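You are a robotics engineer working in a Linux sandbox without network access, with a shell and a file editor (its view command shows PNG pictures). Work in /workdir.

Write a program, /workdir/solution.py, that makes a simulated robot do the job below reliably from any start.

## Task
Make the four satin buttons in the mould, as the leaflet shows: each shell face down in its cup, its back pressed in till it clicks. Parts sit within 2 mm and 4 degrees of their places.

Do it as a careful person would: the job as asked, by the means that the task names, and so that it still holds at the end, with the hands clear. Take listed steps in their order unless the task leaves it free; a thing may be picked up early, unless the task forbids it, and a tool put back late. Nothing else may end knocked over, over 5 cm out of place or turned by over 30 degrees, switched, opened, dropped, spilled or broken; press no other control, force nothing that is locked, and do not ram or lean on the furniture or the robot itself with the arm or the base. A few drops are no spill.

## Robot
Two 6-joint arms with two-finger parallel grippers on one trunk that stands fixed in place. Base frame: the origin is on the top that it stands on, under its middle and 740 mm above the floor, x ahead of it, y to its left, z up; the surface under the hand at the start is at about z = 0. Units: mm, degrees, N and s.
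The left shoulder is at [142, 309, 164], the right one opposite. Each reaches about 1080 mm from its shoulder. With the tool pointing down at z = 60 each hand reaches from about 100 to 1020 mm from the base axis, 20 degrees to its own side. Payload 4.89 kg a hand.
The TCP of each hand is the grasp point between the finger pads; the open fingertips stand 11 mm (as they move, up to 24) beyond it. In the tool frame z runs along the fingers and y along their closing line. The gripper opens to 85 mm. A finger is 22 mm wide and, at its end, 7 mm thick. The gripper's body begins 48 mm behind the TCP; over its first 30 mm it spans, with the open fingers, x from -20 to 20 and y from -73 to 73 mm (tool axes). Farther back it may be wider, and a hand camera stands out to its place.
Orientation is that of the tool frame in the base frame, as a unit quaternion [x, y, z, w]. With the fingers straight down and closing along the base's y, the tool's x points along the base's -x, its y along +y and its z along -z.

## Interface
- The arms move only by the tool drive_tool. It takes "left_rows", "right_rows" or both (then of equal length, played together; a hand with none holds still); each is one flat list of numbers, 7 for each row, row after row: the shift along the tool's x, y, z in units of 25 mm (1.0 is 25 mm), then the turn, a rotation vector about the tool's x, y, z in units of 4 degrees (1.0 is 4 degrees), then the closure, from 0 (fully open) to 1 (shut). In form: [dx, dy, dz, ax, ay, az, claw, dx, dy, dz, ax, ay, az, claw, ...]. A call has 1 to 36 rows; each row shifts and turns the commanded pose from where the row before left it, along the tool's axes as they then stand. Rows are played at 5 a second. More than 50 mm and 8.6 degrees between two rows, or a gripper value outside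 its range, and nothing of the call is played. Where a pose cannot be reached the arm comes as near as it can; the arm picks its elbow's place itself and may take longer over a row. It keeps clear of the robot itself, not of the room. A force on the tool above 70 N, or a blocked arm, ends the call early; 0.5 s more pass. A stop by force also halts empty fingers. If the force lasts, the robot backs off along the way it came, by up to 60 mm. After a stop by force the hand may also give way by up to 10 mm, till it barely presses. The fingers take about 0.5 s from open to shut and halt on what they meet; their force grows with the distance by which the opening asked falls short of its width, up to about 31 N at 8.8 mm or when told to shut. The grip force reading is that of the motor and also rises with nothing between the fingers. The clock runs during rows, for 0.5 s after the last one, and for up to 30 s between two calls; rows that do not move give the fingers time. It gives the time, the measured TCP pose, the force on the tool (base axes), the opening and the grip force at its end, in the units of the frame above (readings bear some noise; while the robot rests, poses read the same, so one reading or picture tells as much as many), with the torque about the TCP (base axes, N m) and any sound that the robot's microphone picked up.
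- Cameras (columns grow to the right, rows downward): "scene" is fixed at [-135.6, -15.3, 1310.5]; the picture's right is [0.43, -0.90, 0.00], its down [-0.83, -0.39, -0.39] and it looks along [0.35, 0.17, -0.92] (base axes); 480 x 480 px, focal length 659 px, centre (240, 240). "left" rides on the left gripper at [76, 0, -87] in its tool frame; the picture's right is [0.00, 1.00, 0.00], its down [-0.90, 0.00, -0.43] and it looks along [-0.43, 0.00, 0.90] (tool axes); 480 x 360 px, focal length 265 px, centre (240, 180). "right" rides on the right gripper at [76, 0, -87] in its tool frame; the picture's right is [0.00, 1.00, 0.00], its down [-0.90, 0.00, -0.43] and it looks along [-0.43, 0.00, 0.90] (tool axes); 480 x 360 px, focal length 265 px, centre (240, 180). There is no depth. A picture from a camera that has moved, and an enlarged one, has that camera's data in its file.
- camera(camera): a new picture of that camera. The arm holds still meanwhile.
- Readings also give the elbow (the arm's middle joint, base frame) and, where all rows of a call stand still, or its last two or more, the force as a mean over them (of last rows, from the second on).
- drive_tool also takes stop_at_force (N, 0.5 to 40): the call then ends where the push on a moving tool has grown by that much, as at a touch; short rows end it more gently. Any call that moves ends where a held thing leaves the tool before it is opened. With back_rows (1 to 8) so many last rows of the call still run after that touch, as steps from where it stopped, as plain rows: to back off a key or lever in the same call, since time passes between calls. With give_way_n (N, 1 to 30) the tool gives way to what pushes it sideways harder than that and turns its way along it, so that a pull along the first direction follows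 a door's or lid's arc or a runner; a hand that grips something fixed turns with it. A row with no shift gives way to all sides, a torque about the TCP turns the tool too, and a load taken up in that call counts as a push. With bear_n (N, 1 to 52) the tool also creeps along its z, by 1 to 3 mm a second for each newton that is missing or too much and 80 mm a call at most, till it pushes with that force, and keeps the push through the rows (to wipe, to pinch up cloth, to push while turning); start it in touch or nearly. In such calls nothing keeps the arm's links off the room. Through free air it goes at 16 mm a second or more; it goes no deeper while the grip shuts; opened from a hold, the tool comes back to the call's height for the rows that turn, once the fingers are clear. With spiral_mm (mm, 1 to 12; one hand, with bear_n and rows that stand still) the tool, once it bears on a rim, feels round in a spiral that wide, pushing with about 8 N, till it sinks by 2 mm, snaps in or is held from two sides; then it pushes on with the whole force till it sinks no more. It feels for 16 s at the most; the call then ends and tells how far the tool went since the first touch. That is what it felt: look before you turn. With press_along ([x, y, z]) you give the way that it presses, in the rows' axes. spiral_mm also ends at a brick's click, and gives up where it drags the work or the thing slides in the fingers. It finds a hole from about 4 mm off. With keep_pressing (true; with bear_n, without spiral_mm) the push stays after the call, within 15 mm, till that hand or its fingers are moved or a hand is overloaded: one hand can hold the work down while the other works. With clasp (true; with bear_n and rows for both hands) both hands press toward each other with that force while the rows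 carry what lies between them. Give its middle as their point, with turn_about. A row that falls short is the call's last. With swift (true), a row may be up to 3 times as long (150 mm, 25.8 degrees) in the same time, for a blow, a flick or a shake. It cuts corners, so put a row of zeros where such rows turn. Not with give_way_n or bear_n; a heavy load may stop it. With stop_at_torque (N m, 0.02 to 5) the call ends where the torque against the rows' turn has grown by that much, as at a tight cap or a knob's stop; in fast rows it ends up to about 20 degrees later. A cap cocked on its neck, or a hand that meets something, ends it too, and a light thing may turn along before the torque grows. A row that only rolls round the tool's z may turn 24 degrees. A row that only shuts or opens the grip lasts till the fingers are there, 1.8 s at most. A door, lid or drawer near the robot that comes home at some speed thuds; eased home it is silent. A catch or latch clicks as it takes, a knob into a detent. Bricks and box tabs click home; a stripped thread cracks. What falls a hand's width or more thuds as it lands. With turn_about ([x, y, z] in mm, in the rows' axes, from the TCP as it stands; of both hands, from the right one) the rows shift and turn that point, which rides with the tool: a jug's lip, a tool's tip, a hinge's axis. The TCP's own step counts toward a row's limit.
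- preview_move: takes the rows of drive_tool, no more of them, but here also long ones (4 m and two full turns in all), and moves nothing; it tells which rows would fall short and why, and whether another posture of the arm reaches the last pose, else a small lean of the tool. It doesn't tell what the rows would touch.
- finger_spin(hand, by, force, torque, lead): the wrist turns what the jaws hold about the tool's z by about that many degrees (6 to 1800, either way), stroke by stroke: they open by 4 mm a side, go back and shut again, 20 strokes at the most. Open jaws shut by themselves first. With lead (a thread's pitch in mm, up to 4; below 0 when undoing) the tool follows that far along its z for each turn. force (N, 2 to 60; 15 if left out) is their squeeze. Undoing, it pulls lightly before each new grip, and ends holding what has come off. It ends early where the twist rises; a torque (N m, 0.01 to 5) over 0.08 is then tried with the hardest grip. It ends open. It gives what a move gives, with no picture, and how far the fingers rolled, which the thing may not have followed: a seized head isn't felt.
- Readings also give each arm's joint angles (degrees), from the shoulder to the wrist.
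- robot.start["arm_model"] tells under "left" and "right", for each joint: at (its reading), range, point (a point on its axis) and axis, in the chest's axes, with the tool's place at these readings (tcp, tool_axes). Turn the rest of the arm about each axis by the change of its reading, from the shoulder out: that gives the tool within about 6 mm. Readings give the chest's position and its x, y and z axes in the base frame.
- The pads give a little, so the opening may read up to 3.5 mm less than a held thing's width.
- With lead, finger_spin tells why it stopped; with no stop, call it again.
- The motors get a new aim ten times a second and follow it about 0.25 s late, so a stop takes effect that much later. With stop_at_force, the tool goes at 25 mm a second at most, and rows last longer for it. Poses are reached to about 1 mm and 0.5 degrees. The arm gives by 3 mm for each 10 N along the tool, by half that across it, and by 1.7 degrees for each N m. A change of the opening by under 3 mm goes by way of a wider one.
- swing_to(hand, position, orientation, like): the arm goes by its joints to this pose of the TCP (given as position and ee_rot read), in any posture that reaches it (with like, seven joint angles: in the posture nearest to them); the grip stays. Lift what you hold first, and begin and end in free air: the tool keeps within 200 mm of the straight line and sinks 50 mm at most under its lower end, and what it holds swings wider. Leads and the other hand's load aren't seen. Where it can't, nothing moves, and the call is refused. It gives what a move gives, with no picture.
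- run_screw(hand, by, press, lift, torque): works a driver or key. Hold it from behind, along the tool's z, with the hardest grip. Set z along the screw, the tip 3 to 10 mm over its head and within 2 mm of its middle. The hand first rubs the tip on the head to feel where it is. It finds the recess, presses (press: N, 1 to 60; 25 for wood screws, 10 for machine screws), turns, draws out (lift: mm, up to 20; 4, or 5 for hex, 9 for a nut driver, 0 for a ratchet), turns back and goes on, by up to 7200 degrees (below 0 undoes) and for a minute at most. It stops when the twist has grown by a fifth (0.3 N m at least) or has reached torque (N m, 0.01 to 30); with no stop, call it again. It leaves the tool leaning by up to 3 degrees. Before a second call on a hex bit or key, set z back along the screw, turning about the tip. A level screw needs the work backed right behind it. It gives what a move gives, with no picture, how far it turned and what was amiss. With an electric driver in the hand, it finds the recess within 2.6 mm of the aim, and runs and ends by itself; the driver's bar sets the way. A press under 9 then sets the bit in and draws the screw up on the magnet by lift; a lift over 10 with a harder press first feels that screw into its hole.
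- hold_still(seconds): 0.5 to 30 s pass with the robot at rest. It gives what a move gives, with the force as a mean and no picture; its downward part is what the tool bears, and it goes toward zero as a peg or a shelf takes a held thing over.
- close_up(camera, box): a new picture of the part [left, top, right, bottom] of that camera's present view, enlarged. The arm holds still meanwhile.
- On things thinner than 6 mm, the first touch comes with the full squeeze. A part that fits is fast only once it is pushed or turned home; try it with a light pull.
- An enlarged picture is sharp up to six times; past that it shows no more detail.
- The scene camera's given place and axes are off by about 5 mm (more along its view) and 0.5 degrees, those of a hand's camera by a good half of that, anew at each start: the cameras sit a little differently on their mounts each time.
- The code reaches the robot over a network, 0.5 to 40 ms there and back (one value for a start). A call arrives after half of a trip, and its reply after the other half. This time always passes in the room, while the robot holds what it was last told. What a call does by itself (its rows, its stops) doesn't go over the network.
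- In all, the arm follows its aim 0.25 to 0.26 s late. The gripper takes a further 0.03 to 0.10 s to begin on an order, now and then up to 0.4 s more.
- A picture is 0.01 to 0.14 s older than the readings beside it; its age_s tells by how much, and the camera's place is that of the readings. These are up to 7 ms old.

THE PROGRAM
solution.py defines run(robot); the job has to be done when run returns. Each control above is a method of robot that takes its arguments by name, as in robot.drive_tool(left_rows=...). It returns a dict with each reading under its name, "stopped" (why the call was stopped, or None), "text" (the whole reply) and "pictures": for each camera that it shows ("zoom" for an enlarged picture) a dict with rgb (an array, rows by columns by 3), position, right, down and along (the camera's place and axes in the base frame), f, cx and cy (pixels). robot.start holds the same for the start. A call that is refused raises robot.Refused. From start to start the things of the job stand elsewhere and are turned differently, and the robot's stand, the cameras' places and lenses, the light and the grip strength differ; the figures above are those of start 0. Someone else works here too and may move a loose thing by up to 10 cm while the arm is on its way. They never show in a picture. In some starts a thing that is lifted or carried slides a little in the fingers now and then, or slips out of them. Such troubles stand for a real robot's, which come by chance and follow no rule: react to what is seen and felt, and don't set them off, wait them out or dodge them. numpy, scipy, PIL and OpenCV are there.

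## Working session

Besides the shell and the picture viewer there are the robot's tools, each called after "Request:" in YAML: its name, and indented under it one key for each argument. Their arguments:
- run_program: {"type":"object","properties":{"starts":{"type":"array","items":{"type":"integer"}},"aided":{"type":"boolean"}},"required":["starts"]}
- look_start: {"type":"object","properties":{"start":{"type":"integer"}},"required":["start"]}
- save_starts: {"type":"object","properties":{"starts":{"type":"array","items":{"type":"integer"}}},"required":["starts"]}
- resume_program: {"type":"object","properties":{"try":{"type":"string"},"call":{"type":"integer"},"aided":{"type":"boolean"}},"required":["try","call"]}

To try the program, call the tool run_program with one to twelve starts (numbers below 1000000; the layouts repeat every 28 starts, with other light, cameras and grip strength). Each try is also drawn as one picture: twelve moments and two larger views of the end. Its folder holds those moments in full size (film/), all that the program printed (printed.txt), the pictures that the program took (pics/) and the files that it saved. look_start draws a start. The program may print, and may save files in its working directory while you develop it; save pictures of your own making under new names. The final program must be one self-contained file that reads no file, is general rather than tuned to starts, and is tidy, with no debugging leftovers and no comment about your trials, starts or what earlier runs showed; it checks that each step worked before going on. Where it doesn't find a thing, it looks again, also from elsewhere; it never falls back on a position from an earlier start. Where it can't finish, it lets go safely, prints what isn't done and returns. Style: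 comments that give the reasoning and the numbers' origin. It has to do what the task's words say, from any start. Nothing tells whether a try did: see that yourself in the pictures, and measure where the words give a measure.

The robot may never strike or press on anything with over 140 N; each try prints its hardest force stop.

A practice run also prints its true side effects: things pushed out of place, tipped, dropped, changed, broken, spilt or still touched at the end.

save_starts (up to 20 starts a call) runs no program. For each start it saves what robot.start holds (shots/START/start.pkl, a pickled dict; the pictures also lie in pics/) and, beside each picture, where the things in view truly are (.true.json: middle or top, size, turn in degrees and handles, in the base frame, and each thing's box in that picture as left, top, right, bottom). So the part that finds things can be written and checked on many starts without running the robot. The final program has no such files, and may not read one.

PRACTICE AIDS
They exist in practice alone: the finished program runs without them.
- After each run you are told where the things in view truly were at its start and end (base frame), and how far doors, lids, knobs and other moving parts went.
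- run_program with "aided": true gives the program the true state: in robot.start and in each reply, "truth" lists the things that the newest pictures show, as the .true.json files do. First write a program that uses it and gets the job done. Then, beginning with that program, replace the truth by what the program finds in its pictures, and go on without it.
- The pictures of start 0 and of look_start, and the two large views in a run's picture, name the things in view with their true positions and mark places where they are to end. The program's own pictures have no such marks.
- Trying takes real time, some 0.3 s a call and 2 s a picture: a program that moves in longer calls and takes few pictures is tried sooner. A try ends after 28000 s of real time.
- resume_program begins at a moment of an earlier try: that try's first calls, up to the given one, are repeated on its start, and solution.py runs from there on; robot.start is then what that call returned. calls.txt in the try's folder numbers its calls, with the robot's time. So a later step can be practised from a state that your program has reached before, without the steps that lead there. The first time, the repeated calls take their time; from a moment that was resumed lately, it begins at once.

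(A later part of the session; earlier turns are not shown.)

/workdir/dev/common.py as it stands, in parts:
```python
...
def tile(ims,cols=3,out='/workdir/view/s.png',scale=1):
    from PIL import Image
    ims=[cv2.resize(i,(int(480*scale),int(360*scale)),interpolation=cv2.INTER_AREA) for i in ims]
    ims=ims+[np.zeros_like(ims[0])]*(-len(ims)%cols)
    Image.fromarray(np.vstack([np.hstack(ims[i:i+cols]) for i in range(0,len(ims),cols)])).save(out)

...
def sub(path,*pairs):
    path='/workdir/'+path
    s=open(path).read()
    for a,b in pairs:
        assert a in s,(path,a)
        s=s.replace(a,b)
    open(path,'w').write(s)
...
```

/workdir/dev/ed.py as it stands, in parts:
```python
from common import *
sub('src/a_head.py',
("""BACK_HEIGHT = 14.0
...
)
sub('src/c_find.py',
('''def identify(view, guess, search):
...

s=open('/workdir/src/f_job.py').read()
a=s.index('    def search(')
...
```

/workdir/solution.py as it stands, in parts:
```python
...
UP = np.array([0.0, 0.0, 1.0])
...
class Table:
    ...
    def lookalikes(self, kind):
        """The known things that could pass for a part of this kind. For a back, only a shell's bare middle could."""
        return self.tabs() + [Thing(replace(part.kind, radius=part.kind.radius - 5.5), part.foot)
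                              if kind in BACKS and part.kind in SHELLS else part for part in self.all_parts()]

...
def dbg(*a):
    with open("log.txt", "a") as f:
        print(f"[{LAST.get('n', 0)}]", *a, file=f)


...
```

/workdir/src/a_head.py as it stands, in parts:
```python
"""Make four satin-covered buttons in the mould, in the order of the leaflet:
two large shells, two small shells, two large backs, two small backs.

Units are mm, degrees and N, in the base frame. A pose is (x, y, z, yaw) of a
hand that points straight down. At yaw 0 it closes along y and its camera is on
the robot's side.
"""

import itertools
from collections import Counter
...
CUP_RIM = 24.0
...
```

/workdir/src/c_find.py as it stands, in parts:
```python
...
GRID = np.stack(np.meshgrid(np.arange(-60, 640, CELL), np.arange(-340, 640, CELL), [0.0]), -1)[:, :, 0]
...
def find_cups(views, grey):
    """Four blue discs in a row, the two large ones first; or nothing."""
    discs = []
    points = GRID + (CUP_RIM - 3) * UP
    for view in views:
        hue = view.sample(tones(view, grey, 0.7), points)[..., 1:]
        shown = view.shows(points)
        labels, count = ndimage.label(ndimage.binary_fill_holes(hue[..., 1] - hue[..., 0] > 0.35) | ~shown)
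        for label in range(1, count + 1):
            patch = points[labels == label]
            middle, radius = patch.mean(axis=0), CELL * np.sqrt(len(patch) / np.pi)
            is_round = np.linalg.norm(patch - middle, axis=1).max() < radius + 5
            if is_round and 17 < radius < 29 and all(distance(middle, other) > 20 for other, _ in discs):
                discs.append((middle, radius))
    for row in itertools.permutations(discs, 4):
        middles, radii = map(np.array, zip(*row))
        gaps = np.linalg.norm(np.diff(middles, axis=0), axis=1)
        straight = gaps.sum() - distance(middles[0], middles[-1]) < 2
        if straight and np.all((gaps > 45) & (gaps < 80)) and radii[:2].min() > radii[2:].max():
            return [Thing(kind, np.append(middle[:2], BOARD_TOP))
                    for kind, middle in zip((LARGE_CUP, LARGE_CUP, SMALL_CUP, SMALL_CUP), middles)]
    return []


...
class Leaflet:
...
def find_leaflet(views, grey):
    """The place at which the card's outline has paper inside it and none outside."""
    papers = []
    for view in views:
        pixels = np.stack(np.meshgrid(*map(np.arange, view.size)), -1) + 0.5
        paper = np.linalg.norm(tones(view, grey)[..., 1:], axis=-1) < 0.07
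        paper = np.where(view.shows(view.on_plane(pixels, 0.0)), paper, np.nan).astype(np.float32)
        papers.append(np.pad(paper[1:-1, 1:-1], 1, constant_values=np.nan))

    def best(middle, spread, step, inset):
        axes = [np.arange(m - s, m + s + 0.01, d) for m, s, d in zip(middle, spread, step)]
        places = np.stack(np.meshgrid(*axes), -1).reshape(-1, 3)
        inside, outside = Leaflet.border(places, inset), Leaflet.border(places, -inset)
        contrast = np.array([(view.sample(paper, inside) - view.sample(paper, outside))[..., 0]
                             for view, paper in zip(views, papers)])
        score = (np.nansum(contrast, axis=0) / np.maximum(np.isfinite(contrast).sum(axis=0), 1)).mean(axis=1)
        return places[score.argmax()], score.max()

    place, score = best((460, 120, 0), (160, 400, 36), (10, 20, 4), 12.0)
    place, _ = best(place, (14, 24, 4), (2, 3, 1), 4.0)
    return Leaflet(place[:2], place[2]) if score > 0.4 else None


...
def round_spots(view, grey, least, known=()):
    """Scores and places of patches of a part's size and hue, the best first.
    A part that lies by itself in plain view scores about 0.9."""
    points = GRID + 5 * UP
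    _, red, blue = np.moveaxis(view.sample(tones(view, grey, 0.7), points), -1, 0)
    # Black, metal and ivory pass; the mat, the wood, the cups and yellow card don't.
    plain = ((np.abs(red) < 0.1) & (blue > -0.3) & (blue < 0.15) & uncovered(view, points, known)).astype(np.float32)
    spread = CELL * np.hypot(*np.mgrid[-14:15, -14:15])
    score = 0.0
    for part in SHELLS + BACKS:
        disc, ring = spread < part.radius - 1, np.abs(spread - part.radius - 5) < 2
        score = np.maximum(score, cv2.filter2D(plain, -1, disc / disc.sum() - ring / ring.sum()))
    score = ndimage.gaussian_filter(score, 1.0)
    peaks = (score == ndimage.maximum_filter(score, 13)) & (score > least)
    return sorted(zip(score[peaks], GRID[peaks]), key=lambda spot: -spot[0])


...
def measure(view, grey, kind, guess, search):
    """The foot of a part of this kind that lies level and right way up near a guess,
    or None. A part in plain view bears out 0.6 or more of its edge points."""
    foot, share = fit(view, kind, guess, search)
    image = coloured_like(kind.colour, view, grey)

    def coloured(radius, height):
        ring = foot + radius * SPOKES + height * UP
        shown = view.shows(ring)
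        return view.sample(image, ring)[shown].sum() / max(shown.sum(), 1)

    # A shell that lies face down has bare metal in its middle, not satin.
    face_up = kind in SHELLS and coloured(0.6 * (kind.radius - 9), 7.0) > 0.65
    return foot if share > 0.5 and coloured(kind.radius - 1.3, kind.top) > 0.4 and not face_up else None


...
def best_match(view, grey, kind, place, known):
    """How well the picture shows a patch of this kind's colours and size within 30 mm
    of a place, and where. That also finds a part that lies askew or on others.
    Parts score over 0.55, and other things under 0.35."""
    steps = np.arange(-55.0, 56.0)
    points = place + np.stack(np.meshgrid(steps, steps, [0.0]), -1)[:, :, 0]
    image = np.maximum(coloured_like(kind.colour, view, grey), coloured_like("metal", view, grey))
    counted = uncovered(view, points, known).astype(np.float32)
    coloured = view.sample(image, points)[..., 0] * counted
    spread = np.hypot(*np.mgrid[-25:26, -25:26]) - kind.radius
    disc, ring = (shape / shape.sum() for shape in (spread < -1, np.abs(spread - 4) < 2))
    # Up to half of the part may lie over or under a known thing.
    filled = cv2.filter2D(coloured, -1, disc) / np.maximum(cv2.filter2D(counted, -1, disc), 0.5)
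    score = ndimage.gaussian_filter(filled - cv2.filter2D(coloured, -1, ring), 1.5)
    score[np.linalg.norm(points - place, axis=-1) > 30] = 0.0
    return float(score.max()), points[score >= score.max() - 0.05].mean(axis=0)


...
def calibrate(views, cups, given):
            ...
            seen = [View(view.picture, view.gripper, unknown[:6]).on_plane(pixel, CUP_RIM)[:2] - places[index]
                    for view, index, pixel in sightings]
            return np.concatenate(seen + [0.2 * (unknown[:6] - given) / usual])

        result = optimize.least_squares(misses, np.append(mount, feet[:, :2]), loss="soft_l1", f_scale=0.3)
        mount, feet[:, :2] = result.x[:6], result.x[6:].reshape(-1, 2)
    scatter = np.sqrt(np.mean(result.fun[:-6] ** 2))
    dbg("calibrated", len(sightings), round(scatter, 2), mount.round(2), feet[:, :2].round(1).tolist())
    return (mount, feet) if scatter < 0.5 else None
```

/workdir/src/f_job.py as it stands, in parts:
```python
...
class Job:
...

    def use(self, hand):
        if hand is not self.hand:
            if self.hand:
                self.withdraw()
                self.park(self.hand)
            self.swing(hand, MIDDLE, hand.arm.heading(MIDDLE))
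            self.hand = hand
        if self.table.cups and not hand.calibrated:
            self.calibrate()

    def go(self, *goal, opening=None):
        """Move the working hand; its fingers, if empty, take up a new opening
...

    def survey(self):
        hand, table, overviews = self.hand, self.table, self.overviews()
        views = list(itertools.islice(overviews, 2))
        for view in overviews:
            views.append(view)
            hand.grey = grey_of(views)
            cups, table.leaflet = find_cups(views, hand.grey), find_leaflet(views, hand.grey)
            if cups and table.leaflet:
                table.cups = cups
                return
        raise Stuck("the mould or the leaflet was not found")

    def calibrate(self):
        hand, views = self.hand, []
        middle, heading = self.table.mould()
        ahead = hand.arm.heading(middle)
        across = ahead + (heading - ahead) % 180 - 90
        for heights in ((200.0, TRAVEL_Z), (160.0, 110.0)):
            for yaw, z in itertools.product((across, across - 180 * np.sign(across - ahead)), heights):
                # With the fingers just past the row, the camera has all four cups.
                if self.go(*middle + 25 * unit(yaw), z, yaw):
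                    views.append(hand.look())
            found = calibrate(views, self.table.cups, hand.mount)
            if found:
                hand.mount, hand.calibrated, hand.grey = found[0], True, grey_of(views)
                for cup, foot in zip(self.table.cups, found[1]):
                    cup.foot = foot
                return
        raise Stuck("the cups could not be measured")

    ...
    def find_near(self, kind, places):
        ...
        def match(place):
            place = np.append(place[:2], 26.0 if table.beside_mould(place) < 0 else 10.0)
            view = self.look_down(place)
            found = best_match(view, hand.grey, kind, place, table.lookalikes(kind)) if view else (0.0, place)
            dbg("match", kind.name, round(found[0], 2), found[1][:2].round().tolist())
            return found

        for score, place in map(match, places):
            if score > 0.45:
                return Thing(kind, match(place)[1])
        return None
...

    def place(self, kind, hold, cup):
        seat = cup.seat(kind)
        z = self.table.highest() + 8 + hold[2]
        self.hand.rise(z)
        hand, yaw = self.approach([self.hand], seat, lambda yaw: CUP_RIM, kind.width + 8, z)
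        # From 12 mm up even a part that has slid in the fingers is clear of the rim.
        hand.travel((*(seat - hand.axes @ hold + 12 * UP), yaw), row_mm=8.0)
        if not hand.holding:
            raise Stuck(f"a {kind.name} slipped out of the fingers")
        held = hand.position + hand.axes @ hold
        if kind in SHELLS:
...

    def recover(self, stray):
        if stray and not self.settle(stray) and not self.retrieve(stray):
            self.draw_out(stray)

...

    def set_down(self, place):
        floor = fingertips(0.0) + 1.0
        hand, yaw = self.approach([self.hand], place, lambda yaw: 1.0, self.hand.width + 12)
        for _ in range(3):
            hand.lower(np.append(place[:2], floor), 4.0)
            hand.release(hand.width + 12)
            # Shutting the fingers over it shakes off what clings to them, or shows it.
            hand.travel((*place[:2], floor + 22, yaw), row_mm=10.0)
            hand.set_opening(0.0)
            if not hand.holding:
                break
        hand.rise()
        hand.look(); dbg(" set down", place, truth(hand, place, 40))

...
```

```bash
cd /workdir; cp -r src src_v3; python3 - <<'E'
import sys; sys.path.insert(0,'dev')
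from common import sub
sub('src/a_head.py',
('''two large shells, two small shells, two large backs, two small backs.

Units''','''two large shells, two small shells, two large backs, two small backs.

A hand's camera finds the mould, the leaflet and the parts, and the four cups
serve as its calibration target. Each part is measured again just before it is
taken, lowered into its place by feel, pressed flat and checked. After any step
that fails, the program looks over the table anew and does what is left.

Units'''))
sub('src/c_find.py',
('''    Parts score over 0.55, and other things under 0.35."""''',
 '''    The score is the coloured share of the disc, less that of a ring round it."""'''),
('''    """The foot of a part of this kind that lies level and right way up near a guess,
    or None. A part in plain view bears out 0.6 or more of its edge points."""''',
 '''    """The foot of a part of this kind that lies level and right way up near a guess,
    or None. Half of its edge points have to agree; shadow and glare blur some of the rest."""'''),
('''    A part that lies by itself in plain view scores about 0.9."""''',
 '''    The best score, 1, is for a filled disc with an empty ring round it."""'''),
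('''    place, score = best((460''','''    # It stands beyond the parts and faces the robot: a wide search there, then a fine one.
    place, score = best((460'''),
('''    return (mount, feet) if scatter < 0.5 else None''',
 '''    return (mount, feet) if scatter < 0.5 else None     # a quarter of the 2 mm that the job allows'''),
('''    discs = []
    points = GRID + (CUP_RIM - 3) * UP
''','''    discs = []
    points = GRID + (CUP_RIM - 3) * UP      # halfway up a cup's wall
'''),
('''        middles, radii = map(np.array, zip(*row))
''','''        # Their middles are 64, 58 and 54 mm apart.
        middles, radii = map(np.array, zip(*row))
'''))
sub('src/f_job.py',
('''    def recover(self, stray):
''','''    def recover(self, stray):
        """Deal with a part that doesn't lie level on the mat, if one was found."""
'''),
('''    def place(self, kind, hold, cup):
''','''    def place(self, kind, hold, cup):
        """Put the held part into a cup, and press it home."""
'''),
('''    def set_down(self, place):
''','''    def set_down(self, place):
        """Lower the held part, however it hangs, till it touches the mat, and let go."""
'''),
('''    def survey(self):
''','''    def survey(self):
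        """Find the mould and the leaflet, with more pictures if the first three don't do."""
'''),
('''    def calibrate(self):
''','''    def calibrate(self):
        """Measure the cups, and with them how this hand's camera sits on its mount."""
'''),
('''    def use(self, hand):
''','''    def use(self, hand):
        """Make this the working hand."""
'''),
('''            found = best_match(view, hand.grey, kind, place, table.lookalikes(kind)) if view else (0.0, place)
            dbg("match", kind.name, round(found[0], 2), found[1][:2].round().tolist())
            return found

        for score, place in map(match, places):
            if score > 0.45:
''','''            dbg("match", kind.name, place.round(), view and best_match(view, hand.grey, kind, place, table.lookalikes(kind)))
            return best_match(view, hand.grey, kind, place, table.lookalikes(kind)) if view else (0.0, place)

        for score, place in map(match, places):
            # A part on its edge fills little more than half of its disc. The second look is from right over it.
            if score > 0.45:
'''))
E
cat > dev/final.sh <<'E'
cd /workdir; cat src/[a-f]_*.py | grep -v 'dbg(' | python3 -c "import sys; print(sys.stdin.read().rstrip())" > solution.py
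python3 -c "import solution"; grep -n 'truth\|dbg' solution.py; awk 'length>120{print "long",NR,length}' solution.py; wc -l solution.py
E
sh dev/final.sh; python3 -m pyflakes solution.py 2>&1 | head; python3 - <<'E'
import ast,re
s=open('/workdir/solution.py').read(); t=ast.parse(s)
names=[n.name for n in ast.walk(t) if isinstance(n,(ast.FunctionDef,ast.ClassDef))]+[n.id for n in ast.walk(t) if isinstance(n,ast.Name) and isinstance(n.ctx,ast.Store)]+[a.asname or a.name for n in ast.walk(t) if isinstance(n,(ast.Import,ast.ImportFrom)) for a in n.names]+[n.attr for n in ast.walk(t) if isinstance(n,ast.Attribute) and isinstance(n.ctx,ast.Store)]
print([n for n in set(names) if len(re.findall(r'\b'+n+r'\b',s))<2])
for f in ast.walk(t):
    if isinstance(f,ast.FunctionDef):
        st={n.id for n in ast.walk(f) if isinstance(n,ast.Name) and isinstance(n.ctx,ast.Store)}|{a.arg for a in f.args.args}
        ld={n.id for n in ast.walk(f) if isinstance(n,ast.Name) and isinstance(n.ctx,ast.Load)}
        if st-ld-{'_','self'}: print(f.name,st-ld)
E
```

```text
1289 solution.py
python3.13: No module named pyflakes
['run']
```

Request:
run_program:
  starts: [200,201,202,203,204,205,206,207,208,209,210,211]

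```text
start 200: the program ran to its end; ended at 380 s after 338 calls; force stops 0; side effects: none; picture: runs/044_start200/film.png
truly, at the start (base frame, mm): large satin button shell middle [256.0, 276.0, 6.0], turned 40.0 degrees; large satin button shell middle [118.0, 146.0, 6.0], turned 164.0 degrees; small satin button shell middle [265.0, -138.0, 6.0], turned -159.0 degrees; large button back middle [126.0, 21.0, 7.0], turned 88.0 degrees; large button back middle [389.0, 295.0, 7.0], turned -58.0 degrees; small button back middle [393.0, -106.0, 7.0], turned 173.0 degrees; small button back middle [226.0, -59.0, 7.0], turned 130.0 degrees; leaflet middle [545.0, -21.0, 133.0], turned -90.0 degrees; black ostrich plume middle [448.0, 622.0, 6.0], turned -178.0 degrees; white ostrich plume middle [378.0, 622.0, 6.0], turned 177.0 degrees; black ostrich plume middle [526.0, 622.0, 6.0], turned 179.0 degrees; gold cuff button middle [595.0, 585.0, 6.0], turned 90.0 degrees; cloth weight middle [480.0, -365.0, 15.0], turned 90.0 degrees; flap template middle [300.0, -245.0, 11.0], turned -178.0 degrees
truly, at the end (base frame, mm): large satin button shell middle [310.0, 160.0, 24.0], turned 42.0 degrees; large satin button shell middle [310.0, 96.0, 24.0], turned 166.0 degrees; small satin button shell middle [310.0, -16.0, 24.0], turned -120.0 degrees; small satin button shell middle [310.0, 38.0, 24.0], turned -157.0 degrees; large button back middle [310.0, 160.0, 32.0], turned 90.0 degrees; large button back middle [310.0, 96.0, 32.0], turned -56.0 degrees; small button back middle [310.0, -16.0, 32.0], turned 170.0 degrees; small button back middle [310.0, 38.0, 32.0], turned 131.0 degrees; leaflet middle [545.0, -21.0, 133.0],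 turned -90.0 degrees
Four buttons are made.

start 201: the program ran to its end; ended at 414 s after 365 calls; force stops 0; side effects: none; picture: runs/044_start201/film.png
truly, at the start (base frame, mm): large satin button shell middle [386.0, 76.0, 6.0], turned 55.0 degrees; large satin button shell middle [141.0, -76.0, 6.0], turned 47.0 degrees; small satin button shell middle [474.0, 282.0, 6.0], turned 142.0 degrees; small satin button shell middle [417.0, 234.0, 6.0], turned 36.0 degrees; large button back middle [223.0, 116.0, 7.0], turned 11.0 degrees; large button back middle [236.0, 218.0, 7.0], turned -152.0 degrees; small button back middle [208.0, -22.0, 7.0], turned 117.0 degrees; small button back middle [340.0, 285.0, 7.0], turned 96.0 degrees; leaflet middle [534.0, -29.0, 133.0], turned -88.0 degrees; black ostrich plume middle [448.0, 622.0, 6.0], turned -178.0 degrees; gold cuff button middle [595.0, 585.0, 6.0], turned 90.0 degrees
truly, at the end (base frame, mm): large satin button shell middle [310.0, 96.0, 24.0], turned 68.0 degrees; large satin button shell middle [310.0, 160.0, 24.0], turned 46.0 degrees; small satin button shell middle [310.0, 38.0, 24.0], turned 163.0 degrees; small satin button shell middle [310.0, -16.0, 24.0], turned 36.0 degrees; large button back middle [310.0, 160.0, 32.0], turned 13.0 degrees; large button back middle [310.0, 96.0, 32.0], turned -153.0 degrees; small button back middle [310.0, -16.0, 32.0], turned 118.0 degrees; small button back middle [310.0, 38.0, 32.0], turned 99.0 degrees; leaflet middle [624.0, -635.0, 133.0], turned -90.0 degrees; cloth weight middle [480.0, -515.0, 15.0], turned 90.0 degrees; cloth weight middle [480.0, -440.0, 15.0], turned 90.0 degrees; cloth weight middle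 [480.0, -590.0, 15.0], turned 90.0 degrees; cloth weight middle [480.0, -365.0, 15.0], turned 90.0 degrees; leaflet middle [534.0, -29.0, 133.0], turned -88.0 degrees
Trouble: a small back did not lie ready where it had been seen
Four buttons are made.

start 202: the program ran to its end; ended at 376 s after 334 calls; force stops 0; side effects: none; picture: runs/044_start202/film.png
truly, at the start (base frame, mm): large satin button shell middle [222.0, 195.0, 6.0], turned -69.0 degrees; large satin button shell middle [199.0, 67.0, 6.0], turned 59.0 degrees; small satin button shell middle [380.0, 214.0, 6.0], turned 164.0 degrees; large button back middle [242.0, -62.0, 7.0], turned -44.0 degrees; large button back middle [348.0, 268.0, 7.0], turned -101.0 degrees; small button back middle [103.0, -31.0, 7.0], turned -93.0 degrees; small button back middle [347.0, -103.0, 7.0], turned -142.0 degrees; leaflet middle [534.0, 30.0, 133.0], turned -84.0 degrees; black ostrich plume middle [526.0, 622.0, 6.0], turned 179.0 degrees; gold cuff button middle [595.0, 585.0, 6.0], turned 90.0 degrees; black ostrich plume middle [448.0, 622.0, 6.0], turned -178.0 degrees; leaflet middle [691.0, 880.0, 149.0], turned -90.0 degrees; flap template middle [300.0, -245.0, 11.0], turned -178.0 degrees; cloth weight middle [480.0, -365.0, 15.0], turned 90.0 degrees
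truly, at the end (base frame, mm): large satin button shell middle [310.0, 96.0, 24.0], turned -70.0 degrees; large satin button shell middle [310.0, 160.0, 24.0], turned 60.0 degrees; small satin button shell middle [310.0, 38.0, 24.0], turned 82.0 degrees; small satin button shell middle [310.0, -16.0, 24.0], turned -155.0 degrees; large button back middle [310.0, 160.0, 32.0], turned -46.0 degrees; large button back middle [310.0, 96.0, 32.0], turned -101.0 degrees; small button back middle [310.0, 38.0, 32.0], turned -93.0 degrees; small button back middle [310.0, -16.0, 32.0], turned -142.0 degrees; leaflet middle [534.0, 30.0, 133.0], turned -84.0 degrees
Four buttons are made.

start 203: the program ran to its end; ended at 381 s after 339 calls; force stops 0; side effects: none; picture: runs/044_start203/film.png
truly, at the start (base frame, mm): large satin button shell middle [166.0, 150.0, 6.0], turned 42.0 degrees; large satin button shell middle [259.0, 394.0, 6.0], turned -175.0 degrees; small satin button shell middle [352.0, 320.0, 6.0], turned -73.0 degrees; small satin button shell middle [372.0, -52.0, 6.0], turned 135.0 degrees; large button back middle [206.0, 70.0, 7.0], turned 93.0 degrees; large button back middle [215.0, 217.0, 7.0], turned 77.0 degrees; small button back middle [209.0, -5.0, 7.0], turned 166.0 degrees; small button back middle [291.0, -90.0, 7.0], turned 138.0 degrees; leaflet middle [536.0, 142.0, 133.0], turned -91.0 degrees; black ostrich plume middle [448.0, 672.0, 6.0], turned -178.0 degrees; white ostrich plume middle [378.0, 672.0, 6.0], turned 177.0 degrees; black ostrich plume middle [526.0, 672.0, 6.0], turned 179.0 degrees; gold cuff button middle [595.0, 635.0, 6.0], turned 90.0 degrees; flap template middle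 [300.0, -195.0, 11.0], turned -178.0 degrees
truly, at the end (base frame, mm): large satin button shell middle [310.0, 146.0, 24.0], turned 42.0 degrees; large satin button shell middle [310.0, 210.0, 24.0], turned -171.0 degrees; small satin button shell middle [310.0, 34.0, 24.0], turned -74.0 degrees; small satin button shell middle [310.0, 88.0, 24.0], turned 130.0 degrees; large button back middle [310.0, 210.0, 32.0], turned 92.0 degrees; large button back middle [310.0, 146.0, 32.0], turned 78.0 degrees; small button back middle [310.0, 88.0, 32.0], turned 163.0 degrees; small button back middle [310.0, 34.0, 32.0], turned 136.0 degrees; leaflet middle [536.0, 142.0, 133.0], turned -91.0 degrees
Four buttons are made.

start 204: the program ran to its end; ended at 413 s after 358 calls; force stops 0; side effects: none; picture: runs/044_start204/film.png
truly, at the start (base frame, mm): large satin button shell middle [204.0, 459.0, 6.0], turned -146.0 degrees; large satin button shell middle [378.0, 280.0, 6.0], turned -31.0 degrees; small satin button shell middle [279.0, 426.0, 6.0], turned 152.0 degrees; small satin button shell middle [309.0, -5.0, 6.0], turned -102.0 degrees; large button back middle [233.0, 221.0, 7.0], turned 126.0 degrees; large button back middle [396.0, 69.0, 7.0], turned 92.0 degrees; small button back middle [391.0, 148.0, 7.0], turned -2.0 degrees; small button back middle [343.0, 446.0, 7.0], turned -37.0 degrees; leaflet middle [552.0, 87.0, 133.0], turned -97.0 degrees; flap template middle [300.0, -145.0, 11.0], turned -178.0 degrees; white ostrich plume middle [378.0, 722.0, 6.0], turned 177.0 degrees
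truly, at the end (base frame, mm): large satin button shell middle [310.0, 196.0, 24.0], turned -175.0 degrees; large satin button shell middle [310.0, 260.0, 24.0], turned -11.0 degrees; small satin button shell middle [310.0, 84.0, 24.0], turned 149.0 degrees; small satin button shell middle [310.0, 138.0, 24.0], turned -110.0 degrees; large button back middle [310.0, 260.0, 32.0], turned 128.0 degrees; large button back middle [310.0, 196.0, 32.0], turned 94.0 degrees; small button back middle [310.0, 138.0, 32.0], turned -2.0 degrees; small button back middle [310.0, 84.0, 32.0], turned -40.0 degrees; leaflet middle [624.0, -535.0, 133.0], turned -90.0 degrees; cloth weight middle [480.0, -490.0, 15.0], turned 90.0 degrees; cloth weight middle [480.0, -415.0, 15.0], turned 90.0 degrees; leaflet middle [552.0, 87.0, 133.0], turned -97.0 degrees; cloth weight middle [480.0, -340.0, 15.0], turned 90.0 degrees
Four buttons are made.

start 205: the program ran to its end; ended at 395 s after 354 calls; force stops 0; side effects: none; picture: runs/044_start205/film.png
truly, at the start (base frame, mm): large satin button shell middle [248.0, 378.0, 6.0], turned -57.0 degrees; large satin button shell middle [308.0, -111.0, 6.0], turned -25.0 degrees; small satin button shell middle [198.0, 125.0, 6.0], turned -66.0 degrees; small satin button shell middle [370.0, 197.0, 6.0], turned 74.0 degrees; large button back middle [145.0, 29.0, 7.0], turned -173.0 degrees; large button back middle [213.0, 0.0, 7.0], turned 117.0 degrees; small button back middle [391.0, -8.0, 7.0], turned 77.0 degrees; small button back middle [258.0, 262.0, 7.0], turned -87.0 degrees; leaflet middle [534.0, 195.0, 133.0], turned -92.0 degrees; black ostrich plume middle [448.0, 622.0, 6.0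], turned -178.0 degrees; white ostrich plume middle [378.0, 622.0, 6.0], turned 177.0 degrees; black ostrich plume middle [526.0, 622.0, 6.0], turned 179.0 degrees; gold cuff button middle [595.0, 585.0, 6.0], turned 90.0 degrees; flap template middle [300.0, -245.0, 11.0], turned -178.0 degrees
truly, at the end (base frame, mm): large satin button shell middle [310.0, 96.0, 24.0], turned -55.0 degrees; large satin button shell middle [310.0, 160.0, 24.0], turned -24.0 degrees; small satin button shell middle [310.0, 38.0, 24.0], turned -61.0 degrees; small satin button shell middle [310.0, -16.0, 24.0], turned 115.0 degrees; large button back middle [310.0, 160.0, 32.0], turned -173.0 degrees; large button back middle [310.0, 96.0, 32.0], turned 116.0 degrees; small button back middle [310.0, 38.0, 32.0], turned 81.0 degrees; small button back middle [310.0, -16.0, 32.0], turned -86.0 degrees; leaflet middle [534.0, 195.0, 133.0], turned -92.0 degrees
Trouble: a small shell did not lie ready where it had been seen
Four buttons are made.

start 206: the program ran to its end; ended at 389 s after 333 calls; force stops 0; side effects: none; picture: runs/044_start206/film.png
truly, at the start (base frame, mm): large satin button shell middle [150.0, 310.0, 6.0], turned 17.0 degrees; large satin button shell middle [399.0, 223.0, 6.0], turned -165.0 degrees; small satin button shell middle [382.0, 394.0, 6.0], turned -104.0 degrees; small satin button shell middle [207.0, 400.0, 6.0], turned 119.0 degrees; large button back middle [180.0, 94.0, 7.0], turned -131.0 degrees; large button back middle [254.0, -22.0, 7.0], turned 135.0 degrees; small button back middle [234.0, 128.0, 7.0], turned 33.0 degrees; small button back middle [263.0, 326.0, 7.0], turned -31.0 degrees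; white ostrich plume middle [378.0, 672.0, 6.0], turned 177.0 degrees; leaflet middle [555.0, 123.0, 133.0], turned -91.0 degrees; black ostrich plume middle [448.0, 672.0, 6.0], turned -178.0 degrees; black ostrich plume middle [526.0, 672.0, 6.0], turned 179.0 degrees; gold cuff button middle [595.0, 635.0, 6.0], turned 90.0 degrees; flap template middle [300.0, -195.0, 11.0], turned -178.0 degrees; leaflet middle [691.0, 930.0, 149.0], turned -90.0 degrees
truly, at the end (base frame, mm): large satin button shell middle [310.0, 146.0, 24.0], turned 16.0 degrees; large satin button shell middle [310.0, 210.0, 24.0], turned -164.0 degrees; small satin button shell middle [310.0, 88.0, 24.0], turned -102.0 degrees; small satin button shell middle [310.0, 34.0, 24.0], turned 113.0 degrees; large button back middle [310.0, 210.0, 32.0], turned -129.0 degrees; large button back middle [310.0, 146.0, 32.0], turned 137.0 degrees; small button back middle [310.0, 88.0, 32.0], turned 28.0 degrees; small button back middle [310.0, 34.0, 32.0], turned -32.0 degrees; leaflet middle [555.0, 123.0, 133.0], turned -91.0 degrees
Four buttons are made.

start 207: the program ran to its end; ended at 392 s after 342 calls; force stops 0; side effects: none; picture: runs/044_start207/film.png
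truly, at the start (base frame, mm): large satin button shell middle [297.0, -106.0, 6.0], turned -168.0 degrees; large satin button shell middle [405.0, 81.0, 6.0], turned 78.0 degrees; small satin button shell middle [93.0, 167.0, 6.0], turned -32.0 degrees; small satin button shell middle [404.0, -107.0, 6.0], turned -91.0 degrees; large button back middle [200.0, 58.0, 7.0], turned 78.0 degrees; large button back middle [323.0, 319.0, 7.0], turned 174.0 degrees; small button back middle [86.0, -51.0, 7.0], turned -77.0 degrees; small button back middle [368.0, 185.0, 7.0], turned 99.0 degrees; leaflet middle [553.0, 117.0, 133.0], turned -94.0 degrees; cloth weight middle [480.0, -365.0, 15.0], turned 90.0 degrees; flap template middle [300.0, -245.0, 11.0], turned -178.0 degrees; gold cuff button middle [595.0, 585.0, 6.0], turned 90.0 degrees; cloth weight middle [480.0, -440.0, 15.0], turned 90.0 degrees; collar template middle [315.0, -350.0, 11.0], turned 2.0 degrees; black ostrich plume middle [526.0, 622.0, 6.0], turned 179.0 degrees; black ostrich plume middle [448.0, 622.0, 6.0], turned -178.0 degrees
truly, at the end (base frame, mm): large satin button shell middle [310.0, 160.0, 24.0], turned -169.0 degrees; large satin button shell middle [310.0, 96.0, 24.0], turned 101.0 degrees; small satin button shell middle [310.0, -16.0, 24.0], turned -34.0 degrees; small satin button shell middle [310.0, 38.0, 24.0], turned -83.0 degrees; large button back middle [310.0, 160.0, 32.0], turned 83.0 degrees; large button back middle [310.0, 96.0, 32.0], turned 179.0 degrees; small button back middle [310.0, 38.0, 32.0], turned -78.0 degrees; small button back middle [310.0, -16.0, 32.0], turned 100.0 degrees; leaflet middle [553.0, 117.0, 133.0], turned -94.0 degrees
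Four buttons are made.

start 208: the program ran to its end; ended at 396 s after 360 calls; force stops 0; side effects: none; picture: runs/044_start208/film.png
truly, at the start (base frame, mm): large satin button shell middle [225.0, 202.0, 6.0], turned -180.0 degrees; large satin button shell middle [168.0, 119.0, 6.0], turned 126.0 degrees; small satin button shell middle [329.0, 389.0, 6.0], turned 101.0 degrees; small satin button shell middle [386.0, 67.0, 6.0], turned -170.0 degrees; large button back middle [277.0, -90.0, 7.0], turned 109.0 degrees; large button back middle [75.0, 207.0, 7.0], turned -5.0 degrees; small button back middle [225.0, 117.0, 7.0], turned -159.0 degrees; small button back middle [316.0, -149.0, 7.0], turned 85.0 degrees; leaflet middle [535.0, 88.0, 133.0], turned -89.0 degrees; black ostrich plume middle [448.0, 622.0, 6.0], turned -178.0 degrees; black ostrich plume middle [526.0, 622.0, 6.0], turned 179.0 degrees; white ostrich plume middle [378.0, 622.0, 6.0], turned 177.0 degrees; gold cuff button middle [595.0, 585.0, 6.0], turned 90.0 degrees; leaflet middle [691.0, 880.0, 149.0], turned -90.0 degrees; flap template middle [300.0, -245.0, 11.0], turned -178.0 degrees
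truly, at the end (base frame, mm): large satin button shell middle [310.0, 160.0, 24.0], turned 177.0 degrees; large satin button shell middle [310.0, 96.0, 24.0], turned 118.0 degrees; small satin button shell middle [310.0, 38.0, 24.0], turned 102.0 degrees; small satin button shell middle [310.0, -16.0, 24.0], turned -172.0 degrees; large button back middle [310.0, 160.0, 32.0], turned 126.0 degrees; large button back middle [310.0, 96.0, 32.0], turned -7.0 degrees; small button back middle [310.0, -16.0, 32.0], turned -159.0 degrees; small button back middle [310.0, 38.0, 32.0], turned 82.0 degrees; leaflet middle [535.0, 88.0, 133.0], turned -89.0 degrees
Trouble: a large shell did not lie ready where it had been seen
Four buttons are made.

start 209: the program ran to its end; ended at 400 s after 354 calls; force stops 0; side effects: none; picture: runs/044_start209/film.png
truly, at the start (base frame, mm): large satin button shell middle [326.0, 274.0, 6.0], turned -133.0 degrees; large satin button shell middle [271.0, -132.0, 6.0], turned 71.0 degrees; small satin button shell middle [96.0, 285.0, 6.0], turned 72.0 degrees; small satin button shell middle [471.0, -160.0, 6.0], turned -173.0 degrees; large button back middle [232.0, 29.0, 7.0], turned -101.0 degrees; large button back middle [227.0, 208.0, 7.0], turned 109.0 degrees; small button back middle [377.0, 130.0, 7.0], turned 1.0 degrees; small button back middle [374.0, 40.0, 7.0], turned 59.0 degrees; leaflet middle [554.0, 170.0, 133.0], turned -103.0 degrees; black ostrich plume middle [448.0, 622.0, 6.0], turned -178.0 degrees; white ostrich plume middle [378.0, 622.0, 6.0], turned 177.0 degrees; black ostrich plume middle [526.0, 622.0, 6.0], turned 179.0 degrees; gold cuff button middle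 [595.0, 585.0, 6.0], turned 90.0 degrees; leaflet middle [691.0, 880.0, 149.0], turned -90.0 degrees
truly, at the end (base frame, mm): large satin button shell middle [310.0, 96.0, 24.0], turned -139.0 degrees; large satin button shell middle [310.0, 160.0, 24.0], turned 68.0 degrees; small satin button shell middle [310.0, -16.0, 24.0], turned 76.0 degrees; small satin button shell middle [310.0, 38.0, 24.0], turned -170.0 degrees; large button back middle [310.0, 160.0, 32.0], turned -100.0 degrees; large button back middle [310.0, 96.0, 32.0], turned 108.0 degrees; small button back middle [310.0, -16.0, 32.0], turned 2.0 degrees; small button back middle [310.0, 38.0, 32.0], turned 54.0 degrees; leaflet middle [554.0, 170.0, 133.0], turned -103.0 degrees
Trouble: a large shell did not lie ready where it had been seen
Four buttons are made.

start 210: the program ran to its end; ended at 388 s after 341 calls; force stops 0; side effects: none; picture: runs/044_start210/film.png
truly, at the start (base frame, mm): large satin button shell middle [83.0, 144.0, 6.0], turned -58.0 degrees; large satin button shell middle [114.0, 67.0, 6.0], turned -26.0 degrees; small satin button shell middle [331.0, 375.0, 6.0], turned -120.0 degrees; small satin button shell middle [140.0, -120.0, 6.0], turned -62.0 degrees; large button back middle [155.0, -14.0, 7.0], turned -155.0 degrees; small button back middle [320.0, -12.0, 7.0], turned -143.0 degrees; small button back middle [210.0, -49.0, 7.0], turned 72.0 degrees; leaflet middle [482.0, 179.0, 133.0], turned -90.0 degrees; black ostrich plume middle [398.0, 672.0, 6.0], turned -178.0 degrees; black ostrich plume middle [476.0, 672.0, 6.0], turned 179.0 degrees; white ostrich plume middle [328.0, 672.0, 6.0], turned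 177.0 degrees; gold cuff button middle [545.0, 635.0, 6.0], turned 90.0 degrees; flap template middle [250.0, -195.0, 11.0], turned -178.0 degrees; cloth weight middle [430.0, -315.0, 15.0], turned 90.0 degrees
truly, at the end (base frame, mm): large satin button shell middle [260.0, 210.0, 24.0], turned -57.0 degrees; large satin button shell middle [260.0, 146.0, 24.0], turned -24.0 degrees; small satin button shell middle [260.0, 34.0, 24.0], turned -112.0 degrees; small satin button shell middle [260.0, 88.0, 24.0], turned -61.0 degrees; large button back middle [260.0, 210.0, 32.0], turned -151.0 degrees; large button back middle [260.0, 146.0, 32.0], turned 91.0 degrees; small button back middle [260.0, 88.0, 32.0], turned -143.0 degrees; small button back middle [260.0, 34.0, 32.0], turned 75.0 degrees; leaflet middle [482.0, 179.0, 133.0], turned -90.0 degrees
Four buttons are made.

start 211: the program ran to its end; ended at 460 s after 428 calls; force stops 0; side effects: none; picture: runs/044_start211/film.png
truly, at the start (base frame, mm): large satin button shell middle [217.0, 188.0, 6.0], turned -74.0 degrees; large satin button shell middle [175.0, 58.0, 6.0], turned 69.0 degrees; small satin button shell middle [368.0, 356.0, 6.0], turned -102.0 degrees; small satin button shell middle [195.0, 251.0, 6.0], turned -21.0 degrees; large button back middle [367.0, -3.0, 7.0], turned -114.0 degrees; large button back middle [137.0, 166.0, 7.0], turned 77.0 degrees; small button back middle [285.0, -38.0, 7.0], turned 17.0 degrees; small button back middle [243.0, 45.0, 7.0], turned 26.0 degrees; leaflet middle [512.0, 173.0, 133.0], turned -90.0 degrees; flap template middle [300.0, -145.0, 11.0], turned -178.0 degrees; cloth weight middle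 [480.0, -265.0, 15.0], turned 90.0 degrees; gold cuff button middle [595.0, 685.0, 6.0], turned 90.0 degrees; black ostrich plume middle [448.0, 722.0, 6.0], turned -178.0 degrees; black ostrich plume middle [526.0, 722.0, 6.0], turned 179.0 degrees; collar template middle [315.0, -250.0, 11.0], turned 2.0 degrees; white ostrich plume middle [378.0, 722.0, 6.0], turned 177.0 degrees
truly, at the end (base frame, mm): large satin button shell middle [310.0, 196.0, 24.0], turned -75.0 degrees; large satin button shell middle [310.0, 260.0, 24.0], turned 69.0 degrees; small satin button shell middle [310.0, 84.0, 24.0], turned -99.0 degrees; small satin button shell middle [310.0, 138.0, 24.0], turned -23.0 degrees; large button back middle [310.0, 260.0, 32.0], turned -110.0 degrees; large button back middle [310.0, 196.0, 32.0], turned 77.0 degrees; small button back middle [310.0, 84.0, 32.0], turned 17.0 degrees; small button back middle [310.0, 138.0, 32.0], turned 25.0 degrees; leaflet middle [512.0, 173.0, 133.0], turned -90.0 degrees
Trouble: a small back did not go into its place
Four buttons are made.
```

View /workdir/runs/044_start211/film.png

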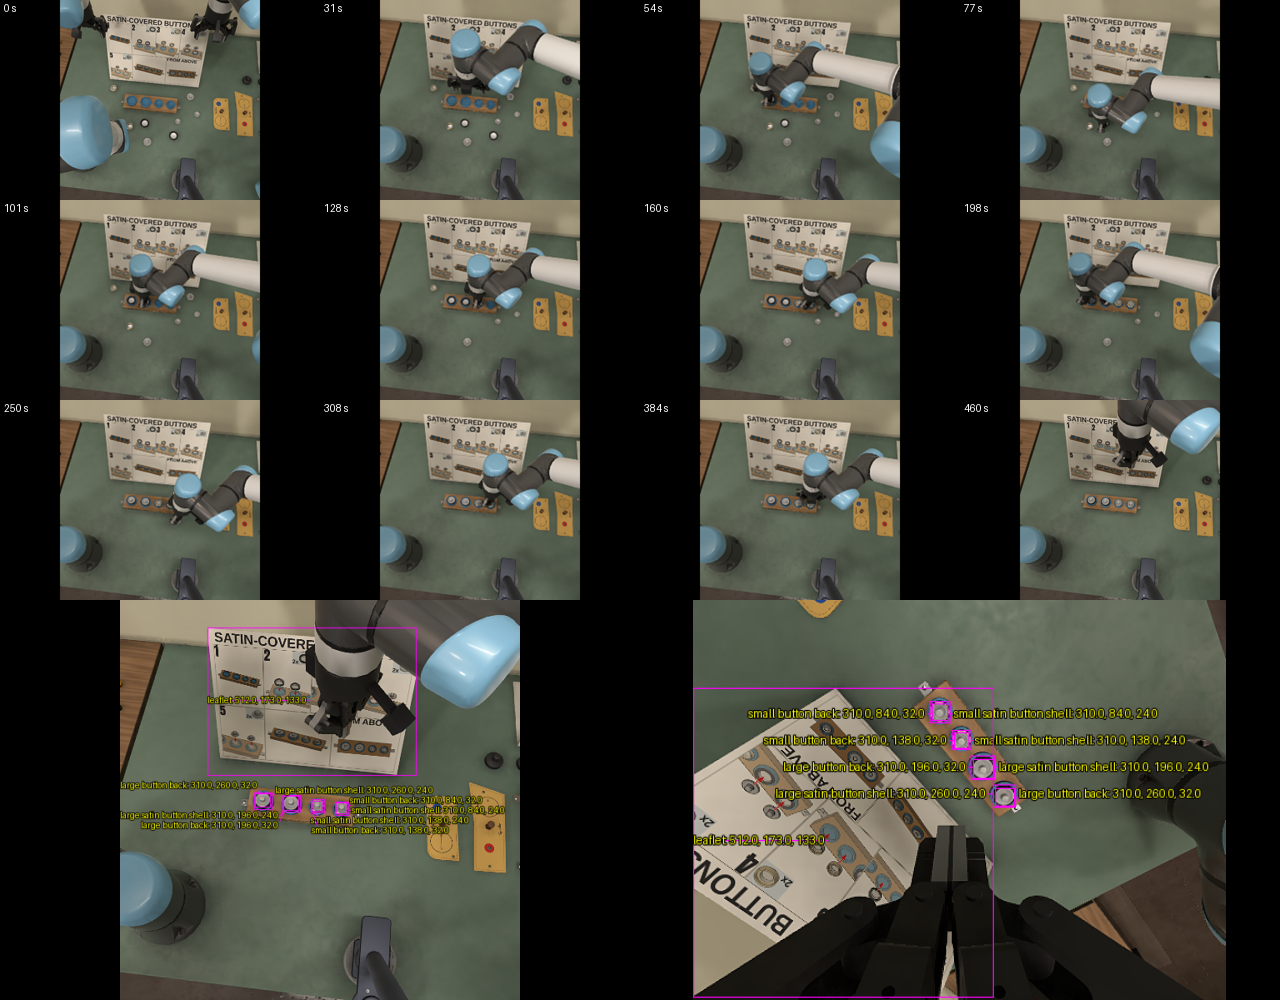

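```bash
cd /workdir; ls runs/044_start211 runs/044_start211/film; head -5 runs/044_start211/calls.txt; ls runs/044_start211/pics/*.png | wc -l;  ls runs/044_start211/pics/*.png | xargs -n1 basename | tr '\n' ' '
```

```text
runs/044_start211:
calls.txt
film
film.png
pics
printed.txt
solution.py

runs/044_start211/film:
00_0s.png
01_31s.png
02_54s.png
03_77s.png
04_101s.png
05_128s.png
06_160s.png
07_198s.png
08_250s.png
09_308s.png
10_384s.png
11_460s.png
1 1.5 s drive_tool
2 3.2 s drive_tool
3 10.8 s drive_tool
4 13.5 s drive_tool
5 13.5 s preview_move
79
000_left.png 000_right.png 000_scene.png 008_right.png 012_right.png 015_right.png 019_right.png 022_right.png 026_right.png 029_right.png 033_right.png 034_zoom.png 035_zoom.png 036_zoom.png 037_zoom.png 038_zoom.png 039_zoom.png 040_zoom.png 041_zoom.png 044_zoom.png 046_zoom.png 059_zoom.png 079_zoom.png 082_zoom.png 084_zoom.png 097_zoom.png 115_zoom.png 118_zoom.png 121_zoom.png 133_zoom.png 150_zoom.png 153_zoom.png 155_zoom.png 168_zoom.png 185_zoom.png 188_zoom.png 190_zoom.png 221_zoom.png 225_zoom.png 227_zoom.png 256_zoom.png 260_zoom.png 262_zoom.png 291_zoom.png 294_zoom.png 296_zoom.png 317_zoom.png 340_right.png 343_right.png 344_zoom.png 345_zoom.png 348_right.png 349_zoom.png 352_right.png 353_zoom.png 354_zoom.png 355_zoom.png 356_zoom.png 357_zoom.png 361_right.png 362_zoom.png 365_right.png 366_zoom.png 367_zoom.png 370_right.png 371_zoom.png 372_zoom.png 373_zoom.png 374_zoom.png 377_zoom.png 380_zoom.png 391_zoom.png 394_zoom.png 396_zoom.png 426_zoom.png 436_zoom.png 447_zoom.png 458_zoom.png 469_zoom.png 
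```

```bash
cd /workdir; python3 - <<'E'
import sys; sys.path.insert(0,'dev')
from common import *
from PIL import Image
ims=[]
for n in ('291_zoom','296_zoom','317_zoom','340_right','377_zoom','380_zoom','391_zoom','396_zoom','426_zoom'):
    im=np.array(Image.open(f'runs/044_start211/pics/{n}.png').convert('RGB')); cv2.putText(im,n,(3,20),0,0.7,(255,255,0),2); ims.append(im)
tile(ims,3,scale=0.7)
E
sed -n 296,336p runs/044_start211/calls.txt | tr '\n' ';'
```

```text
296 326.3 s drive_tool;297 327.6 s drive_tool;298 328.9 s drive_tool;299 330.2 s drive_tool;300 331.6 s drive_tool;301 331.6 s preview_move;302 334.1 s drive_tool;303 334.1 s camera;304 334.3 s preview_move;305 336.4 s drive_tool;306 336.4 s camera;307 336.5 s close_up;308 336.6 s close_up;309 336.7 s preview_move;310 338.8 s drive_tool;311 338.8 s camera;312 338.9 s close_up;313 339.0 s preview_move;314 342.3 s drive_tool;315 342.3 s camera;316 342.5 s close_up;317 342.6 s close_up;318 342.6 s close_up;319 342.7 s close_up;320 342.8 s close_up;321 342.8 s preview_move;322 345.6 s drive_tool;323 345.6 s camera;324 345.7 s close_up;325 345.8 s preview_move;326 351.3 s drive_tool;327 351.3 s camera;328 351.4 s close_up;329 351.5 s close_up;330 351.6 s preview_move;331 354.3 s drive_tool;332 354.3 s camera;333 354.4 s close_up;334 354.5 s close_up;335 354.6 s close_up;336 354.7 s close_up;
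```

View /workdir/view/s.png

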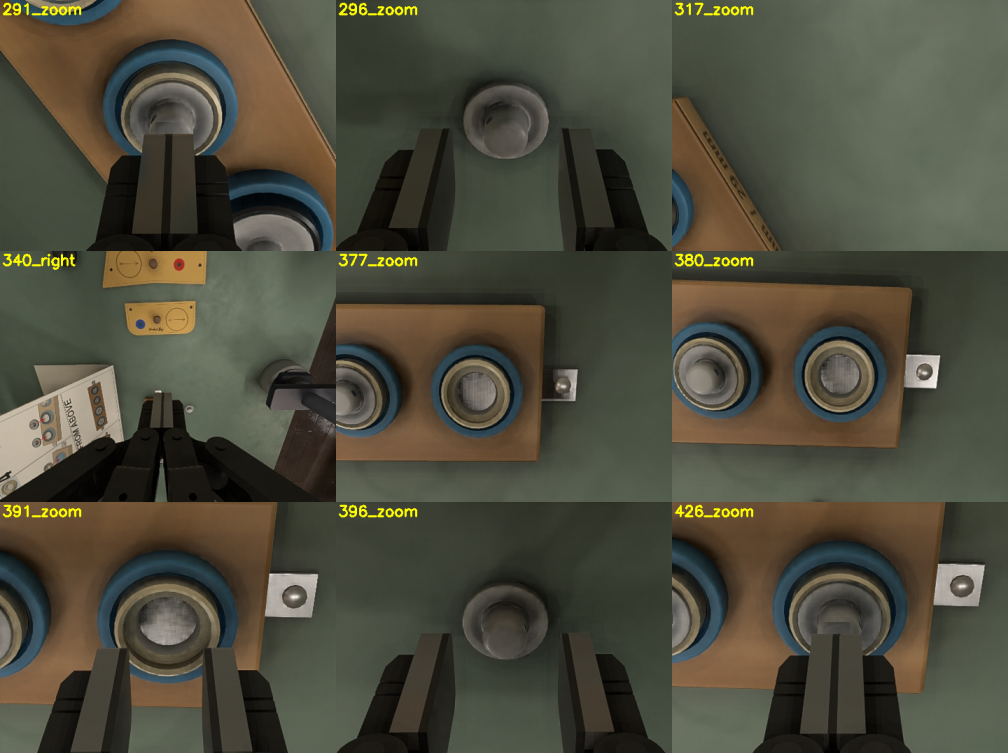

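```bash
cd /workdir; cp solution.py final_v1.py; sed -n 258,296p runs/044_start211/calls.txt | tr '\n' ';'; cat > solution.py <<'E'
def run(robot):
    r = robot.camera(camera="right")
    print(r["right_position"], r["right_grip_width"], r["right_wrist_force"])
    print([(t["name"], t["centre"], t.get("tilt")) for t in r["truth"] if "small" in t["name"]])
    robot.close_up(camera="right", box=[180, 110, 300, 200])
E
```

```text
258 285.9 s preview_move;259 287.6 s drive_tool;260 287.6 s close_up;261 289.2 s drive_tool;262 289.2 s close_up;263 290.4 s drive_tool;264 291.6 s drive_tool;265 292.7 s drive_tool;266 293.8 s drive_tool;267 294.9 s drive_tool;268 296.6 s drive_tool;269 298.3 s drive_tool;270 298.4 s preview_move;271 299.9 s drive_tool;272 301.2 s drive_tool;273 302.3 s drive_tool;274 303.4 s drive_tool;275 304.6 s drive_tool;276 305.7 s drive_tool;277 306.7 s drive_tool;278 308.0 s drive_tool;279 308.0 s preview_move;280 309.3 s drive_tool;281 309.3 s close_up;282 309.4 s preview_move;283 310.7 s drive_tool;284 311.8 s drive_tool;285 312.9 s drive_tool;286 314.1 s drive_tool;287 315.2 s drive_tool;288 316.3 s drive_tool;289 317.4 s drive_tool;290 318.5 s drive_tool;291 319.6 s drive_tool;292 320.7 s drive_tool;293 321.8 s drive_tool;294 322.9 s drive_tool;295 323.9 s drive_tool;296 326.3 s drive_tool;
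```

Request:
resume_program:
  try: "044_start211"
  call: 277
  aided: true

```text
start 211: the program crashed; ended at 307 s after 1 calls; force stops 0; side effects: bt back2 is still touched; picture: runs/045_start211/film.png
truly, at the start (base frame, mm): large satin button shell middle [217.0, 188.0, 6.0], turned -74.0 degrees; large satin button shell middle [175.0, 58.0, 6.0], turned 69.0 degrees; small satin button shell middle [368.0, 356.0, 6.0], turned -102.0 degrees; small satin button shell middle [195.0, 251.0, 6.0], turned -21.0 degrees; large button back middle [367.0, -3.0, 7.0], turned -114.0 degrees; large button back middle [137.0, 166.0, 7.0], turned 77.0 degrees; small button back middle [285.0, -38.0, 7.0], turned 17.0 degrees; small button back middle [243.0, 45.0, 7.0], turned 26.0 degrees; leaflet middle [512.0, 173.0, 133.0], turned -90.0 degrees; flap template middle [300.0, -145.0, 11.0], turned -178.0 degrees; cloth weight middle [480.0, -265.0, 15.0], turned 90.0 degrees; gold cuff button middle [595.0, 685.0, 6.0], turned 90.0 degrees; black ostrich plume middle [448.0, 722.0, 6.0], turned -178.0 degrees; black ostrich plume middle [526.0, 722.0, 6.0], turned 179.0 degrees; collar template middle [315.0, -250.0, 11.0], turned 2.0 degrees; white ostrich plume middle [378.0, 722.0, 6.0], turned 177.0 degrees
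truly, at the end (base frame, mm): large satin button shell middle [310.0, 196.0, 24.0], turned -75.0 degrees; large satin button shell middle [310.0, 260.0, 24.0], turned 69.0 degrees; small satin button shell middle [311.0, 84.0, 24.0], turned -98.0 degrees; small satin button shell middle [310.0, 138.0, 24.0], turned -23.0 degrees; large button back middle [310.0, 260.0, 32.0], turned -110.0 degrees; large button back middle [310.0, 196.0, 32.0], turned 77.0 degrees; small button back middle [311.0, 84.0, 33.0], turned 17.0 degrees; small button back middle [310.0, 138.0, 32.0], turned 25.0 degrees; leaflet middle [512.0, 173.0, 133.0], turned -90.0 degrees; flap template middle [300.0, -145.0, 11.0], turned -178.0 degrees; collar template middle [315.0, -250.0, 11.0], turned 2.0 degrees
Traceback (most recent call last):
  File "solution.py", line 3, in run
    print(r["right_position"], r["right_grip_width"], r["right_wrist_force"])
          ~^^^^^^^^^^^^^^^^^^
KeyError: 'right_position'
```

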